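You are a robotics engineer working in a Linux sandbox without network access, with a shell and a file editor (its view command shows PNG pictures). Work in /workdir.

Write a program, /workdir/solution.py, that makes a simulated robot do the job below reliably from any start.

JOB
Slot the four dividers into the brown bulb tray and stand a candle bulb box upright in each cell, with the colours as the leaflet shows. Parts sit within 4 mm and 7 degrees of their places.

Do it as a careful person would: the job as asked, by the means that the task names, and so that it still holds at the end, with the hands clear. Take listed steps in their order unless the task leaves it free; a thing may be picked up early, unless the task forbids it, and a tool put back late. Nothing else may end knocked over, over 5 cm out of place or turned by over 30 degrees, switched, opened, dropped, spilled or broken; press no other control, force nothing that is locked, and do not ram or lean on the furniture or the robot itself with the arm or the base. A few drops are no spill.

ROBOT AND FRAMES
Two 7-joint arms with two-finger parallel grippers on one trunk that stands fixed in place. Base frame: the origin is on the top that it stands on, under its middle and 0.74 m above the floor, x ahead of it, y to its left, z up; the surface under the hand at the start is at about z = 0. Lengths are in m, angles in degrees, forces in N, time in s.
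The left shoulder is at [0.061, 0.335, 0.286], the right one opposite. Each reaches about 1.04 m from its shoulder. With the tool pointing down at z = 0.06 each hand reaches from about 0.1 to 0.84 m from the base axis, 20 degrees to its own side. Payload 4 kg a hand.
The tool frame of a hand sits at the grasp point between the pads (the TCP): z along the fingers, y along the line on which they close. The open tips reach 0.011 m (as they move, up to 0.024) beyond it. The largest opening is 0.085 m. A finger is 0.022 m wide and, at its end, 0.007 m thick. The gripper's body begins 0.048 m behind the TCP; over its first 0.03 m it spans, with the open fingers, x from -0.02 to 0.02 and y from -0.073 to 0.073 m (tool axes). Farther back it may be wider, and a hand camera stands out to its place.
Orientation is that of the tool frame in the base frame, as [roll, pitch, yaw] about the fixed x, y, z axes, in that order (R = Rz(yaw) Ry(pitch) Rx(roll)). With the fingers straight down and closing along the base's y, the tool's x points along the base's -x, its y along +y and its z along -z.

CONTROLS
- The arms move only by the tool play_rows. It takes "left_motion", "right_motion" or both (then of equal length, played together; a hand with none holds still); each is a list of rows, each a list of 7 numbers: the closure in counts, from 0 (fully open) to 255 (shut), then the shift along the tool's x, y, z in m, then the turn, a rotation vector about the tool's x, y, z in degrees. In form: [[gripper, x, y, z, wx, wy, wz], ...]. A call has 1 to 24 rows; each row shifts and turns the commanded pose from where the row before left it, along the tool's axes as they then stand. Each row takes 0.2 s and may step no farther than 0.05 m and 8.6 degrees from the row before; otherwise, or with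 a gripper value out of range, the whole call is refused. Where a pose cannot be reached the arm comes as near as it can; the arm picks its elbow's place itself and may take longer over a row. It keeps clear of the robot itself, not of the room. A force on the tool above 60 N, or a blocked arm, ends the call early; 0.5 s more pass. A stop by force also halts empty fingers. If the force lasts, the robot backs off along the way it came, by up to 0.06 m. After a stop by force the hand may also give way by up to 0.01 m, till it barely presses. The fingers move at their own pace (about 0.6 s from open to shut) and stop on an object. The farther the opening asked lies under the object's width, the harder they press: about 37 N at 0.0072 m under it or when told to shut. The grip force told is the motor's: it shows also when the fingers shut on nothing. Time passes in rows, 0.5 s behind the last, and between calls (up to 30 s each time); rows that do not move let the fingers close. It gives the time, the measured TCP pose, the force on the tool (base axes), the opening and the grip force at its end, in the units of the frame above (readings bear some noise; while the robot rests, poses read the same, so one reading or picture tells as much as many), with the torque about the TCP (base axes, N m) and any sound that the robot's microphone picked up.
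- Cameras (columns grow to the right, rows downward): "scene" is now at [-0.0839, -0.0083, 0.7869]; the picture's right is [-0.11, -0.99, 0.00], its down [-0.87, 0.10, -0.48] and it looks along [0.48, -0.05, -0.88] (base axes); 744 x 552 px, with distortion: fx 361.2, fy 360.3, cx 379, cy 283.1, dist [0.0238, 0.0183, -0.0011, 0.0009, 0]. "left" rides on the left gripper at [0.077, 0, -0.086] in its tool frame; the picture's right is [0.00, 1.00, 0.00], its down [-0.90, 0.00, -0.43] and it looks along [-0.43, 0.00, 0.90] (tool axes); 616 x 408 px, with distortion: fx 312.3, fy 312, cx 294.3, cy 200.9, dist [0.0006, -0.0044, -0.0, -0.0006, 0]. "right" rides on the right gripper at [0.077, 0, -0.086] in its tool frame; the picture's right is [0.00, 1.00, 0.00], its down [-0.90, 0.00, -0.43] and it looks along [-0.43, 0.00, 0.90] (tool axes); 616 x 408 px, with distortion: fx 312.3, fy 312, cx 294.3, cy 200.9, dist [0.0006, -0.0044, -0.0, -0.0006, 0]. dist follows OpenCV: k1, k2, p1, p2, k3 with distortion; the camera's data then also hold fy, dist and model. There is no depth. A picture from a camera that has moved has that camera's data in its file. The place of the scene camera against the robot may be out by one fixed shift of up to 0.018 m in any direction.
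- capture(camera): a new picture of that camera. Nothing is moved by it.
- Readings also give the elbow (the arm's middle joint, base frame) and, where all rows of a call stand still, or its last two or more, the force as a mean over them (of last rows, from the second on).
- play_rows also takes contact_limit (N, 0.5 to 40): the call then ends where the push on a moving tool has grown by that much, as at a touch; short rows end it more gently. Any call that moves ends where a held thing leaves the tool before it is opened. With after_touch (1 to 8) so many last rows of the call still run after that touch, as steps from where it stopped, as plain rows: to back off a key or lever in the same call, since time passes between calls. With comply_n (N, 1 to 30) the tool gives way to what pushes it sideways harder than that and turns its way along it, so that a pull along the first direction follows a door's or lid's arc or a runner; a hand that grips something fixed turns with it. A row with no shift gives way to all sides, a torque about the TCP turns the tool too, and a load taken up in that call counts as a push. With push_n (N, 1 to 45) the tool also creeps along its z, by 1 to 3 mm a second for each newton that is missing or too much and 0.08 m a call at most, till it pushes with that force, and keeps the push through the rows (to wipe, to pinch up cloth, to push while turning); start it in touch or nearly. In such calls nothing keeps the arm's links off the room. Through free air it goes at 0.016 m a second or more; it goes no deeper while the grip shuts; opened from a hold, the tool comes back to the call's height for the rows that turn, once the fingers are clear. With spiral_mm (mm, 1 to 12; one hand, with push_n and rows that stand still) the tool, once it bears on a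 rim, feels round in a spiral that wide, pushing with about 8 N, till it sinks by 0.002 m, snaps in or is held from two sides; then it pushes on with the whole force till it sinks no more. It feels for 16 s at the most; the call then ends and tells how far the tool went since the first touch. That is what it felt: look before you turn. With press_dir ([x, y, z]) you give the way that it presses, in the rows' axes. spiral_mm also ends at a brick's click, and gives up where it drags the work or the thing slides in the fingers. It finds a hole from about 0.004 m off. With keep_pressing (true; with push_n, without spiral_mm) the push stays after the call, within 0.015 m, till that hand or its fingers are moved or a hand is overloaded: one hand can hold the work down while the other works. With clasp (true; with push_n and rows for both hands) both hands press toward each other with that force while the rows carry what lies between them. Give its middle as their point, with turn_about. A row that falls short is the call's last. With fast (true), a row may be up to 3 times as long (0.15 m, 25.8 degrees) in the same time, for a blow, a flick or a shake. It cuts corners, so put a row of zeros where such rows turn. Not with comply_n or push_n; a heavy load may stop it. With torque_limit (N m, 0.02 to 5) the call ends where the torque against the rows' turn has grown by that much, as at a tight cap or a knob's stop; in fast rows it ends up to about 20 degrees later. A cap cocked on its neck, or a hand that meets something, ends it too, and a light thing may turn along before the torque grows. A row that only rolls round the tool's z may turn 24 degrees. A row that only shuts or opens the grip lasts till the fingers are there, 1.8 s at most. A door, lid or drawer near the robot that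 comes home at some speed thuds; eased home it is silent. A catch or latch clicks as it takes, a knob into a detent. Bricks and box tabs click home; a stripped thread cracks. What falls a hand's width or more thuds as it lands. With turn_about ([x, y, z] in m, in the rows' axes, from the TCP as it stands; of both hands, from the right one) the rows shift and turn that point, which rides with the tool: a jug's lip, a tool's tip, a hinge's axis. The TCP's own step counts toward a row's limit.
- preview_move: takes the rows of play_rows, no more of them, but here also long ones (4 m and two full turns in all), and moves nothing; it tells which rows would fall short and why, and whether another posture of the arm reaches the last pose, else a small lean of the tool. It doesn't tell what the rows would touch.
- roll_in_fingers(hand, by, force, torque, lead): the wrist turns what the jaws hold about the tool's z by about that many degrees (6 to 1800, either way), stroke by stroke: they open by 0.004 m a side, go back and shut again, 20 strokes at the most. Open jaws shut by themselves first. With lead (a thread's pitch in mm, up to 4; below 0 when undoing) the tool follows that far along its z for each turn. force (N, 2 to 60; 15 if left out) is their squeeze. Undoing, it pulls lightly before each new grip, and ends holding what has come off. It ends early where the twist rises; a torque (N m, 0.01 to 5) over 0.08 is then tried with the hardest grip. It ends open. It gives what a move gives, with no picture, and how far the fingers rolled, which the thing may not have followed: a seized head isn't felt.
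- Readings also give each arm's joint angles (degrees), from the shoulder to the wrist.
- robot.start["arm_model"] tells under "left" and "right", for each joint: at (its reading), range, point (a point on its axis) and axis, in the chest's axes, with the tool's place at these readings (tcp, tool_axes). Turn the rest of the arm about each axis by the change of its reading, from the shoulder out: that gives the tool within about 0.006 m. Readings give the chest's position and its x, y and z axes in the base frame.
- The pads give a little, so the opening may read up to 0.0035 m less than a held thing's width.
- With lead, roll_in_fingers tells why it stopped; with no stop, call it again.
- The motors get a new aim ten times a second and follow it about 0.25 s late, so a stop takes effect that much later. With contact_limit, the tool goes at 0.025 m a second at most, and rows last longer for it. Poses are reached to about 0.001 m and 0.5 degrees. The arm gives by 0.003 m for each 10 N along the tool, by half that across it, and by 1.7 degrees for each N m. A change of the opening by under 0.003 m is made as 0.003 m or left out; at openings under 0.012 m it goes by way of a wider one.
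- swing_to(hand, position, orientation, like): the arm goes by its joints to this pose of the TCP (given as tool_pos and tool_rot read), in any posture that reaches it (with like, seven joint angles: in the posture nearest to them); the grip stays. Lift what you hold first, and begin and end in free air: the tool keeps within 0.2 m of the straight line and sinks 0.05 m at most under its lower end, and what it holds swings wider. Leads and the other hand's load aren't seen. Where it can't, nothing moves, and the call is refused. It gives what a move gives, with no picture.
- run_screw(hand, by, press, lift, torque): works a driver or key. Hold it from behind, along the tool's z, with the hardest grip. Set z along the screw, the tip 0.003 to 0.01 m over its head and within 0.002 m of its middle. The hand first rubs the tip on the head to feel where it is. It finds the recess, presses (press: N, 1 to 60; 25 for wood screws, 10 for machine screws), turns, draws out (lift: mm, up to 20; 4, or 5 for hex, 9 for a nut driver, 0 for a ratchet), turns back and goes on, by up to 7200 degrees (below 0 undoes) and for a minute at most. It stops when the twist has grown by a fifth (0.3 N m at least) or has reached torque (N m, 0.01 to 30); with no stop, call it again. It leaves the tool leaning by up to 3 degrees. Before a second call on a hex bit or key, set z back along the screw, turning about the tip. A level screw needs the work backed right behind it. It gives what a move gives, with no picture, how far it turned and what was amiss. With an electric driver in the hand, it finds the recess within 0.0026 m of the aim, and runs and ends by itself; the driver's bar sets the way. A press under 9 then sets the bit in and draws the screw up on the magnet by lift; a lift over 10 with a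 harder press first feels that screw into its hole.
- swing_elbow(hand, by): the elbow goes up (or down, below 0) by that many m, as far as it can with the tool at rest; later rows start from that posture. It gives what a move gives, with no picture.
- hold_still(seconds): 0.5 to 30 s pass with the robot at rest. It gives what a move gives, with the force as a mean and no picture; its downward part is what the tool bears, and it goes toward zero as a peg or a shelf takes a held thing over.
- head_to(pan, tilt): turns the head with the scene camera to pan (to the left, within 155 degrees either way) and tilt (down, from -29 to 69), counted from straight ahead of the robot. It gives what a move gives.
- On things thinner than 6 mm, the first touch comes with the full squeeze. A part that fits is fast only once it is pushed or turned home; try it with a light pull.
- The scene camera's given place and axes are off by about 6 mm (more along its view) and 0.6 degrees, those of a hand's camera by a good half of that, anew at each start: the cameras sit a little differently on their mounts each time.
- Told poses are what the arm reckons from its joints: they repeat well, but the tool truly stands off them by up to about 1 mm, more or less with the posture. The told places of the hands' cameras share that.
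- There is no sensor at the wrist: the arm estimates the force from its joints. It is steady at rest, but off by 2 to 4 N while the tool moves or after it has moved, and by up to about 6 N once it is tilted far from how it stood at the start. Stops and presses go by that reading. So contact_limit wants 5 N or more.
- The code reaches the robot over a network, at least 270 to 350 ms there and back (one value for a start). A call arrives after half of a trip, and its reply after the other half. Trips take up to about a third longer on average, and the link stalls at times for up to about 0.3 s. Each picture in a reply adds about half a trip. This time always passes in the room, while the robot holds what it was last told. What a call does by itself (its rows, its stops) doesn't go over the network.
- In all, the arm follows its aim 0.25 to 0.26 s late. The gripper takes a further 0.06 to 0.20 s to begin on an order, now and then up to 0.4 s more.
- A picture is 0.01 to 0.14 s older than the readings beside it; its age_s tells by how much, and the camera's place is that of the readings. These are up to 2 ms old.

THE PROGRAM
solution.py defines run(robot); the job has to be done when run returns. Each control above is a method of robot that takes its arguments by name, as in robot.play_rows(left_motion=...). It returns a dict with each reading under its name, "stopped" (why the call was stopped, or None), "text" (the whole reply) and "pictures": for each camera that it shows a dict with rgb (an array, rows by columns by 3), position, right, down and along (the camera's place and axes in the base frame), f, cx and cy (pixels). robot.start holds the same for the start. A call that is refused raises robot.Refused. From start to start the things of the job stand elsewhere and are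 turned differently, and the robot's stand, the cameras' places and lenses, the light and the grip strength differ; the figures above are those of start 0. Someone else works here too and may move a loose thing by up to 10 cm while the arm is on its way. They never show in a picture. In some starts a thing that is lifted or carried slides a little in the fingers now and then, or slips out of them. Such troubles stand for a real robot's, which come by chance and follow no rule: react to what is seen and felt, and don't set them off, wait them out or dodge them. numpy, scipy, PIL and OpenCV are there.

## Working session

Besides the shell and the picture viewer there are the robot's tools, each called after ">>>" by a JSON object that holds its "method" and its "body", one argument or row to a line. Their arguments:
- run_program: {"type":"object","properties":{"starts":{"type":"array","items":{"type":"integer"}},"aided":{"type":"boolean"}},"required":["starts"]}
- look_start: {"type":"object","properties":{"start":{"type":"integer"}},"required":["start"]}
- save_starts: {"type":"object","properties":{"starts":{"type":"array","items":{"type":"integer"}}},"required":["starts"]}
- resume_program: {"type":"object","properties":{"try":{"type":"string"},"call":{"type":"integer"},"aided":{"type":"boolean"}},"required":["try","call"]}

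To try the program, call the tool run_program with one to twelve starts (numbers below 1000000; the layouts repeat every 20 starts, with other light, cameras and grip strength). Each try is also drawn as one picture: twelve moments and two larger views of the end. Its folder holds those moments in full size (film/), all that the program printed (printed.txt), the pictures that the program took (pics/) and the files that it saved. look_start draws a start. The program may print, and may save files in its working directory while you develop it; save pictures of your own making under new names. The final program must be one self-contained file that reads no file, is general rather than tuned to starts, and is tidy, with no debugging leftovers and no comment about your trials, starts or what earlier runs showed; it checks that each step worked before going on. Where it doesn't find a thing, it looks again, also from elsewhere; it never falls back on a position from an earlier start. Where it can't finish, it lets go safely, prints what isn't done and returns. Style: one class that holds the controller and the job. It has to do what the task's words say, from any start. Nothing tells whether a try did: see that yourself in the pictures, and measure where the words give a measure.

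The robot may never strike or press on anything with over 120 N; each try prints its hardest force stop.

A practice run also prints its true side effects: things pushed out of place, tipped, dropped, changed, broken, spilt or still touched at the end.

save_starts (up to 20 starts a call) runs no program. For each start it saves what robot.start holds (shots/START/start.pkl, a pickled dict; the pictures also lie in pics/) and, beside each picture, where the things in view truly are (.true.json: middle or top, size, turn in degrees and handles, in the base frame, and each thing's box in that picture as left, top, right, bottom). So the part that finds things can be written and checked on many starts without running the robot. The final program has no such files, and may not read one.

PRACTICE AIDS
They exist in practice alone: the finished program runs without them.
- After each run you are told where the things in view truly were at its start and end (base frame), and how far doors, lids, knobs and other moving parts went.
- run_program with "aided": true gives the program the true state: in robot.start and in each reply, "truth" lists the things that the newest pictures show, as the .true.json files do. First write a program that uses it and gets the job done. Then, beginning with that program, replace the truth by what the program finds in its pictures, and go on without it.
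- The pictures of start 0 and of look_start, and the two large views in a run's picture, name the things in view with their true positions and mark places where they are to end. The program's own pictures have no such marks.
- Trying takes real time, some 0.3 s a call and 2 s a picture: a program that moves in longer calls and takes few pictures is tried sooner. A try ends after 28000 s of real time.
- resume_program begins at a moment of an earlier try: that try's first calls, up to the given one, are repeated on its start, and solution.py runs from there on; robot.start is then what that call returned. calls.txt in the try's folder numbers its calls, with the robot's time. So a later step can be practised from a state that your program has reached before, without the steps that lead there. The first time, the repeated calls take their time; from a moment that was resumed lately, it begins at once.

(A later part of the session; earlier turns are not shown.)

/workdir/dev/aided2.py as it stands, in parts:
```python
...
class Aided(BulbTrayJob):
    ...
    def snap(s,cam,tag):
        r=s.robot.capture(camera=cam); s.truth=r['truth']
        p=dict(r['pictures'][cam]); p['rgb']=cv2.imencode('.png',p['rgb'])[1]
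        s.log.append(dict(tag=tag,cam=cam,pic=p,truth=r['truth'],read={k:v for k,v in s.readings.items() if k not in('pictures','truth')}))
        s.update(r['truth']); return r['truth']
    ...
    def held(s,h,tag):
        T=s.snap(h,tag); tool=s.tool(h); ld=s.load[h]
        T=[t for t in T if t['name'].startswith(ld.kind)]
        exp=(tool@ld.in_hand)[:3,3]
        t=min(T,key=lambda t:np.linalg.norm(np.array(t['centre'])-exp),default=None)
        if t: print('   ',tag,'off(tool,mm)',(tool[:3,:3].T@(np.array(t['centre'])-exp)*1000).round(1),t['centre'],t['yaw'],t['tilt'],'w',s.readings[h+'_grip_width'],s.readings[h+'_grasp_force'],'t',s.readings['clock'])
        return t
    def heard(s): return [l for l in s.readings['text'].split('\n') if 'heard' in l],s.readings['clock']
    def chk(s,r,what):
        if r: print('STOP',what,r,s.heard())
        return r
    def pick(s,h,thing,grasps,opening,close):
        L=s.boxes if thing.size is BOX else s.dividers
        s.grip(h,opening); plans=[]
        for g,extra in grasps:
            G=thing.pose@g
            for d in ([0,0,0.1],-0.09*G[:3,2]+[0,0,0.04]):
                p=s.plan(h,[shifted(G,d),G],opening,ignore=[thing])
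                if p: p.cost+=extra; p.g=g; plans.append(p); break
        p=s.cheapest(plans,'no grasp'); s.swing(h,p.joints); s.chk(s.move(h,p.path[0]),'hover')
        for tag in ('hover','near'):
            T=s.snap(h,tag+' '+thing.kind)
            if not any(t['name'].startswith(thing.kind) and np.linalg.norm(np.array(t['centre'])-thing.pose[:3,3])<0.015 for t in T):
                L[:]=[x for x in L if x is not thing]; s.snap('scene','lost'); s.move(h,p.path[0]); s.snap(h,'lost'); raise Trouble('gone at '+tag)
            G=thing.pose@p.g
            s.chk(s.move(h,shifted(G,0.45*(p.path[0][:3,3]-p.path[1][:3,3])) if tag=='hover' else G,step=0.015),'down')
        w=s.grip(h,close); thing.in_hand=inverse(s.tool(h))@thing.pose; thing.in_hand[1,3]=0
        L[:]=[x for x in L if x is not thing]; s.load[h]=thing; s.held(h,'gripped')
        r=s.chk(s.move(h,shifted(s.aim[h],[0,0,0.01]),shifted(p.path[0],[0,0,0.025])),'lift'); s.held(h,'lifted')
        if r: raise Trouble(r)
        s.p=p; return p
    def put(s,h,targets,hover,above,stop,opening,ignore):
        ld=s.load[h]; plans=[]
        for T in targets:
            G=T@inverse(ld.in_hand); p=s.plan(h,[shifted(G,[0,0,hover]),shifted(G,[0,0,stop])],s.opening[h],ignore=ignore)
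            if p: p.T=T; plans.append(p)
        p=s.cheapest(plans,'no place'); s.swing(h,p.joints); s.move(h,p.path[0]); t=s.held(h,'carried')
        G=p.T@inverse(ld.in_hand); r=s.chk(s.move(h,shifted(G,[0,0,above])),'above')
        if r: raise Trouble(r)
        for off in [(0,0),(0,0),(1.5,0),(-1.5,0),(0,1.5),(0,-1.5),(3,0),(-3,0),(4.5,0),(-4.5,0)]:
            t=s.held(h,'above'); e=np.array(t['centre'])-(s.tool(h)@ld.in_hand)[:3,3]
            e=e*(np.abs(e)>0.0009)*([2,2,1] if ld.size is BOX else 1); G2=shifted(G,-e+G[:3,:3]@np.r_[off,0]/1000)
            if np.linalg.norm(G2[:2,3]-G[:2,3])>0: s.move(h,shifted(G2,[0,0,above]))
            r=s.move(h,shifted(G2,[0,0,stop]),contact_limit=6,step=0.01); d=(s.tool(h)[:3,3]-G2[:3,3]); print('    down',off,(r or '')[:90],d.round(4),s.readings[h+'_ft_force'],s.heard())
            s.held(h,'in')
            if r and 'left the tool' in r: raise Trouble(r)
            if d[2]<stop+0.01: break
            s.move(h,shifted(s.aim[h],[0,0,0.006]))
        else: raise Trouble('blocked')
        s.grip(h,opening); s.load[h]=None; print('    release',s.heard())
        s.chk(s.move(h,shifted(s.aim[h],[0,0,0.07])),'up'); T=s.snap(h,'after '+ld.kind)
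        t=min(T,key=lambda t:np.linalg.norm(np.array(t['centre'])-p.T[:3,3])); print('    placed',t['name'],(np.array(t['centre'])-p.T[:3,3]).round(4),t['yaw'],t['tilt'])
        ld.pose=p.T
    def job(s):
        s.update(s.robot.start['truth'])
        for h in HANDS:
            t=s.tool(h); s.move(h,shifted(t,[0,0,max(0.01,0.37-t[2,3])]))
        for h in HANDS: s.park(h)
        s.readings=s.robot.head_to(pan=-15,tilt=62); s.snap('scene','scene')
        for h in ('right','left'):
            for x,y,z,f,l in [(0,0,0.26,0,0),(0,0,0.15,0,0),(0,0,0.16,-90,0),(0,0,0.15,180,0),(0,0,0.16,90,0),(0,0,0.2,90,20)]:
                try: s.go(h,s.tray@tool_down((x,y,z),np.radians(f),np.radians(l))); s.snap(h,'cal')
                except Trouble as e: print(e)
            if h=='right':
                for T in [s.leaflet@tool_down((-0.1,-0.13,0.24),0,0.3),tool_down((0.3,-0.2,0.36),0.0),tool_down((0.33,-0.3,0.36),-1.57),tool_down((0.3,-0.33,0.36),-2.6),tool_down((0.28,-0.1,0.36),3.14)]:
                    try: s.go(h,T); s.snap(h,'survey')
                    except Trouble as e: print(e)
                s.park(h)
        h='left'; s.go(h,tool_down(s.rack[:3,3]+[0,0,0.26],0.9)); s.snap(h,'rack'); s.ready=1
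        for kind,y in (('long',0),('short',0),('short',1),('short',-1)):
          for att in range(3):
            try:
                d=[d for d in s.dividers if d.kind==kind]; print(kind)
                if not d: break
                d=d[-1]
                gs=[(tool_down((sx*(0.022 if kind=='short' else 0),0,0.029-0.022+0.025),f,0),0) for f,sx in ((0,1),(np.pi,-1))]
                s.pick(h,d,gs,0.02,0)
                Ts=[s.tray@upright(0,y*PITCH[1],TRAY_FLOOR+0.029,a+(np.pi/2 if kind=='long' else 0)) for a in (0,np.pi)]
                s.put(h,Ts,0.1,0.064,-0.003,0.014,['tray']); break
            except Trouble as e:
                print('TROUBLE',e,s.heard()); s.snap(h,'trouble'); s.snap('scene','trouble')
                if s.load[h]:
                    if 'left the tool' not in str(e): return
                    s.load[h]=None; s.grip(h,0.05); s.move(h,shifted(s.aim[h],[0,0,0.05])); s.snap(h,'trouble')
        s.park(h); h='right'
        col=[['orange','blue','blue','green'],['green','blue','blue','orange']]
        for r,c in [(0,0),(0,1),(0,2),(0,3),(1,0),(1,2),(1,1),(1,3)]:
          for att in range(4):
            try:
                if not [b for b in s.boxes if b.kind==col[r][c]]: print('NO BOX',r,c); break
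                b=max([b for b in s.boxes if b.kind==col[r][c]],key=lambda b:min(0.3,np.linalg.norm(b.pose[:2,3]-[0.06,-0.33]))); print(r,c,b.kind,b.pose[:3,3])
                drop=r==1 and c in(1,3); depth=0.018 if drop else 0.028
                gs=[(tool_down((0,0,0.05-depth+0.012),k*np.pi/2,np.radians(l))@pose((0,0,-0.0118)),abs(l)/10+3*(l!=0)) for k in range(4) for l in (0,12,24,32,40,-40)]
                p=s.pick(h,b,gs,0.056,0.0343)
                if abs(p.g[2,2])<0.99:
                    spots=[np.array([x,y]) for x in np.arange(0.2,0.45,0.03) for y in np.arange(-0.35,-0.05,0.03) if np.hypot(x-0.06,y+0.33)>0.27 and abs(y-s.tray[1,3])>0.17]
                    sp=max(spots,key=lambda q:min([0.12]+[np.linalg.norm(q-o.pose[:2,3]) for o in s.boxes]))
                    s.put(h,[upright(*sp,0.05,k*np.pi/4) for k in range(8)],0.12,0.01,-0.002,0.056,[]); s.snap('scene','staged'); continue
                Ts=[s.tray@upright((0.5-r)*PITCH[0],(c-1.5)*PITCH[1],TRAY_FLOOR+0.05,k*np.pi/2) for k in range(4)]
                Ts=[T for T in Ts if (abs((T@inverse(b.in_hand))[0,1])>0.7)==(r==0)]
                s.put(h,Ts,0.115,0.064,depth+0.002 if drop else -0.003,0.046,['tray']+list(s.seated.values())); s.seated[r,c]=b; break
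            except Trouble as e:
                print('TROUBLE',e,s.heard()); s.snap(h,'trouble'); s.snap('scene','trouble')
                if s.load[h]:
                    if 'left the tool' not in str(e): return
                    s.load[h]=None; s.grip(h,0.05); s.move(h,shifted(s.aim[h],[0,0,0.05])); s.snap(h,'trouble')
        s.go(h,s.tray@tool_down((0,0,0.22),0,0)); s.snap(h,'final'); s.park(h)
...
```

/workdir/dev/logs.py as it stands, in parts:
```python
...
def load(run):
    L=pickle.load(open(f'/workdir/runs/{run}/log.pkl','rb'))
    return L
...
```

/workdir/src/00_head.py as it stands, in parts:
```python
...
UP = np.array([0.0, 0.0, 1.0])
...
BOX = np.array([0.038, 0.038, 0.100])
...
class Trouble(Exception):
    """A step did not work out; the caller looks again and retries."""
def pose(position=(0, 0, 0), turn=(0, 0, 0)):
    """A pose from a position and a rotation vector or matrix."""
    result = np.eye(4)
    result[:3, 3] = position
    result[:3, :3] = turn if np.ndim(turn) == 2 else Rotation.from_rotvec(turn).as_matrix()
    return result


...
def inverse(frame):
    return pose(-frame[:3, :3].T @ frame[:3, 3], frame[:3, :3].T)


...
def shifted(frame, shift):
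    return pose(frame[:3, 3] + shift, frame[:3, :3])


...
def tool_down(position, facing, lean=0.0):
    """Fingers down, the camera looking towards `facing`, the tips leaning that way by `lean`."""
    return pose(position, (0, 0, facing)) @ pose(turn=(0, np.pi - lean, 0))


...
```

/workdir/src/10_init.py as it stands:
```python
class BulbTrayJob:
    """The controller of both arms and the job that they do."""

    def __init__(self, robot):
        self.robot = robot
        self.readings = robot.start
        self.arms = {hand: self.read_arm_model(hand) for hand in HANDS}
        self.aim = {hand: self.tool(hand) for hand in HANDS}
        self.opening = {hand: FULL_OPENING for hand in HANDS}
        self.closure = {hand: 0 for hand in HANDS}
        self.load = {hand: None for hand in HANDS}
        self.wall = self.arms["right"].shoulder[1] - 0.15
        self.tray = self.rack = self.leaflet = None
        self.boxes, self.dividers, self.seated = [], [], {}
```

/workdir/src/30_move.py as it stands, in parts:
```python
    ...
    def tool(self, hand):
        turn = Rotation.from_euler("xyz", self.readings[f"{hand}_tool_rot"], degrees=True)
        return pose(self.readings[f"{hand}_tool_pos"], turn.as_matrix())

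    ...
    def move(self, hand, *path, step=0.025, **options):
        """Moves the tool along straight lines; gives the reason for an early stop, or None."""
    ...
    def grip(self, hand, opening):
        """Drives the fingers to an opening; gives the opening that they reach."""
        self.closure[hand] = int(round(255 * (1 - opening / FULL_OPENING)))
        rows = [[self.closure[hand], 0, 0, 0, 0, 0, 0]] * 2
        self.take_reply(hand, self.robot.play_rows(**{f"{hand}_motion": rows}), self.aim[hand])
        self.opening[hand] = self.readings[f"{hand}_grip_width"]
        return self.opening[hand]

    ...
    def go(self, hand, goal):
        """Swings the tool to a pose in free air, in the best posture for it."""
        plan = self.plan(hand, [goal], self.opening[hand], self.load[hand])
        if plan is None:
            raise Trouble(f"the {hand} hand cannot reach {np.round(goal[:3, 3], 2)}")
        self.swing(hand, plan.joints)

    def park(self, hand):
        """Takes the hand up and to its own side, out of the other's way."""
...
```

View /workdir/v/a.png

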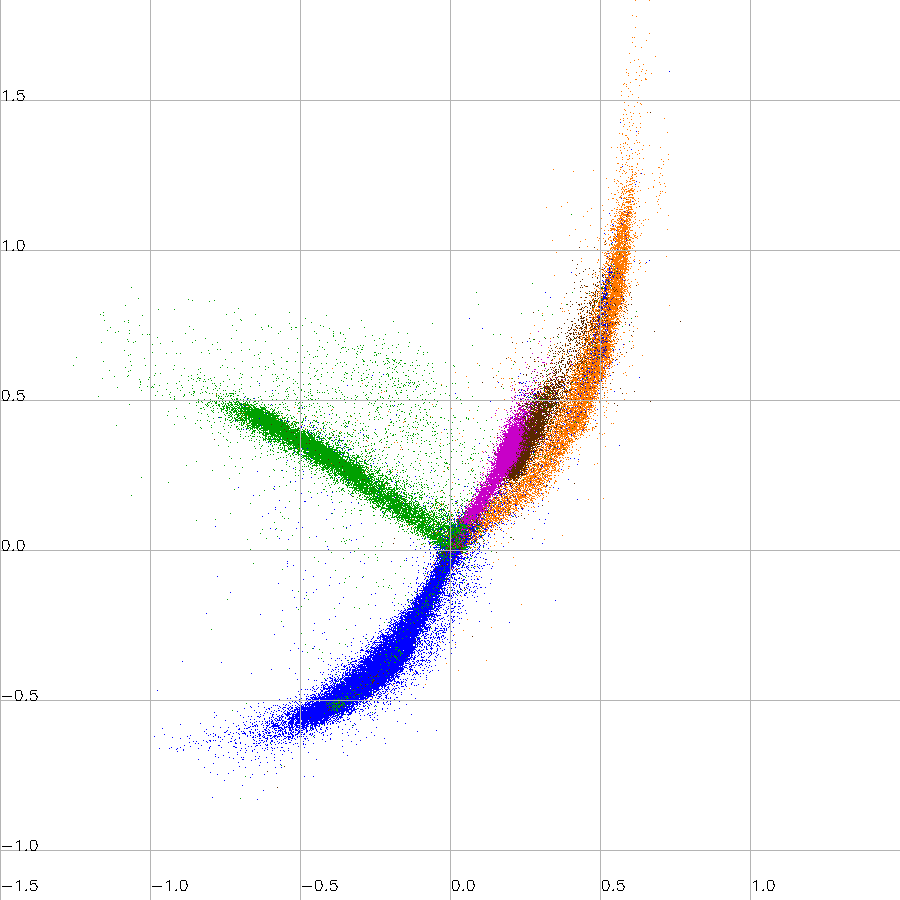

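```bash
cd /workdir; python3 - <<'E'
a=open('dev/aided2.py').read()
old=a[a.index("        G=p.T@inverse(ld.in_hand); r=s.chk(s.move(h,shifted(G,[0,0,above]))"):a.index("        s.grip(h,opening); s.load[h]=None; print")]
new='''        G=p.T@inverse(ld.in_hand); box=ld.size is BOX
        if sides is None:
            s.move(h,shifted(G,[0,0,above])); s.held(h,'above'); s.move(h,shifted(G,[0,0,stop]),contact_limit=6,step=0.01)
        else:
          sd=np.round(p.T[:3,:3].T@np.r_[sides,0]); size=ld.size.copy(); size[0]=min(size[0],0.169)
          ang=s.rng.uniform(0,6.3); err=0.002*np.array([np.cos(ang),np.sin(ang),0])*(1 if box else 0.6)
          for att in range(3):
            corner=(sd-UP)*size/2; tilt=np.cross(UP,sd*(0.005 if box else 0.008)/size)
            P=[shifted(p.T,err)@pose(corner-sd*i+UP*(0.058-d),tilt*sh)@pose(-corner)@inverse(ld.in_hand) for i,d,sh in ((0.003,-0.008,1),(0.003,0.002,1),(-0.0009,0.0045,1),(0.0002,0.013,1),(0,0.025,0))]
            r=s.chk(s.move(h,shifted(P[0],[0,0,0.04]),P[0]),'above')
            if r: raise Trouble(r)
            t=s.held(h,'above')
            r=s.move(h,*P[1:],step=0.002,contact_limit=10); print('    enter err',(err*1000).round(1),sides,(r or '')[:60],(s.tool(h)[:3,3]-P[-1][:3,3]).round(4),s.readings[h+'_ft_force'],s.heard())
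            t=s.held(h,'entered')
            if r and 'left the tool' in r: raise Trouble(r)
            if not r:
                r=s.move(h,shifted(G,[0,0,stop]),contact_limit=7,step=0.01); d=(s.tool(h)[:3,3]-G[:3,3]); print('    down',(r or '')[:16],d.round(4),s.readings[h+'_ft_force'],s.heard())
                s.held(h,'in')
                if r and 'left the tool' in r: raise Trouble(r)
                if d[2]<stop+0.01: break
            print('BLOCKED'); s.move(h,shifted(s.aim[h],[0,0,P[0][2,3]-s.aim[h][2,3]])); err=err*0
          else: raise Trouble('blocked')
'''
a=a.replace(old,new).replace("stop,opening,ignore):","stop,opening,ignore,sides=None):").replace("log=[];","log=[]; rng=np.random.default_rng(1); under=0.003;")
a=a.replace("        w=s.grip(h,close);","""        if close:
            for _ in range(4):
                w=s.grip(h,0.0372-s.under); F=s.readings[h+'_grasp_force']
                if 9.5<=F<=14: break
                s.under=min(s.under*11.5/max(F,1),s.under+0.002); print('   regrip',F,s.under); s.grip(h,0.044)
        w=s.grip(h,close) if not close else w;""")
a=a.replace("gs=[(tool_down((sx*(0.022 if kind=='short' else 0),0,0.029-0.022+0.025),f,0),0) for f,sx in ((0,1),(np.pi,-1))]",
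 "gs=[(tool_down((sx*(0.022 if kind=='short' else 0),0,0.029-0.005),f,np.radians(l))@pose((0,0,0.017-0.0255)),abs(l)/10) for f,sx in ((0,1),(np.pi,-1)) for l in (0,15,-15,25,-25,35,-35)]")
a=a.replace("s.put(h,Ts,0.1,0.064,-0.003,0.014,['tray'])","s.put(h,Ts,0.1,0.064,-0.003,0.014,['tray'],(0,1) if kind=='long' else (1,0))")
a=a.replace("0.046,['tray']+list(s.seated.values()))","0.046,['tray']+list(s.seated.values()),(1-2*r,-1 if c==0 else 1))")
a=a.replace("s.readings=s.robot.head_to(pan=-15","s.readings=s.robot.head_to(pan=70,tilt=45); s.snap('scene','left side'); s.readings=s.robot.head_to(pan=-15")
a=a.replace("        s.park(h); h='right'\n","        s.go(h,s.tray@tool_down((0,0,0.17),1.57,0)); s.snap(h,'dividers'); s.park(h); h='right'; s.snap('scene','dividers')\n")
open('dev/aided3.py','w').write(a)
E
cat src/00_head.py src/10_init.py src/20_arm.py src/30_move.py dev/aided3.py > solution.py; python3 -c "import ast;ast.parse(open('solution.py').read())"
```

```text
(no output)
```

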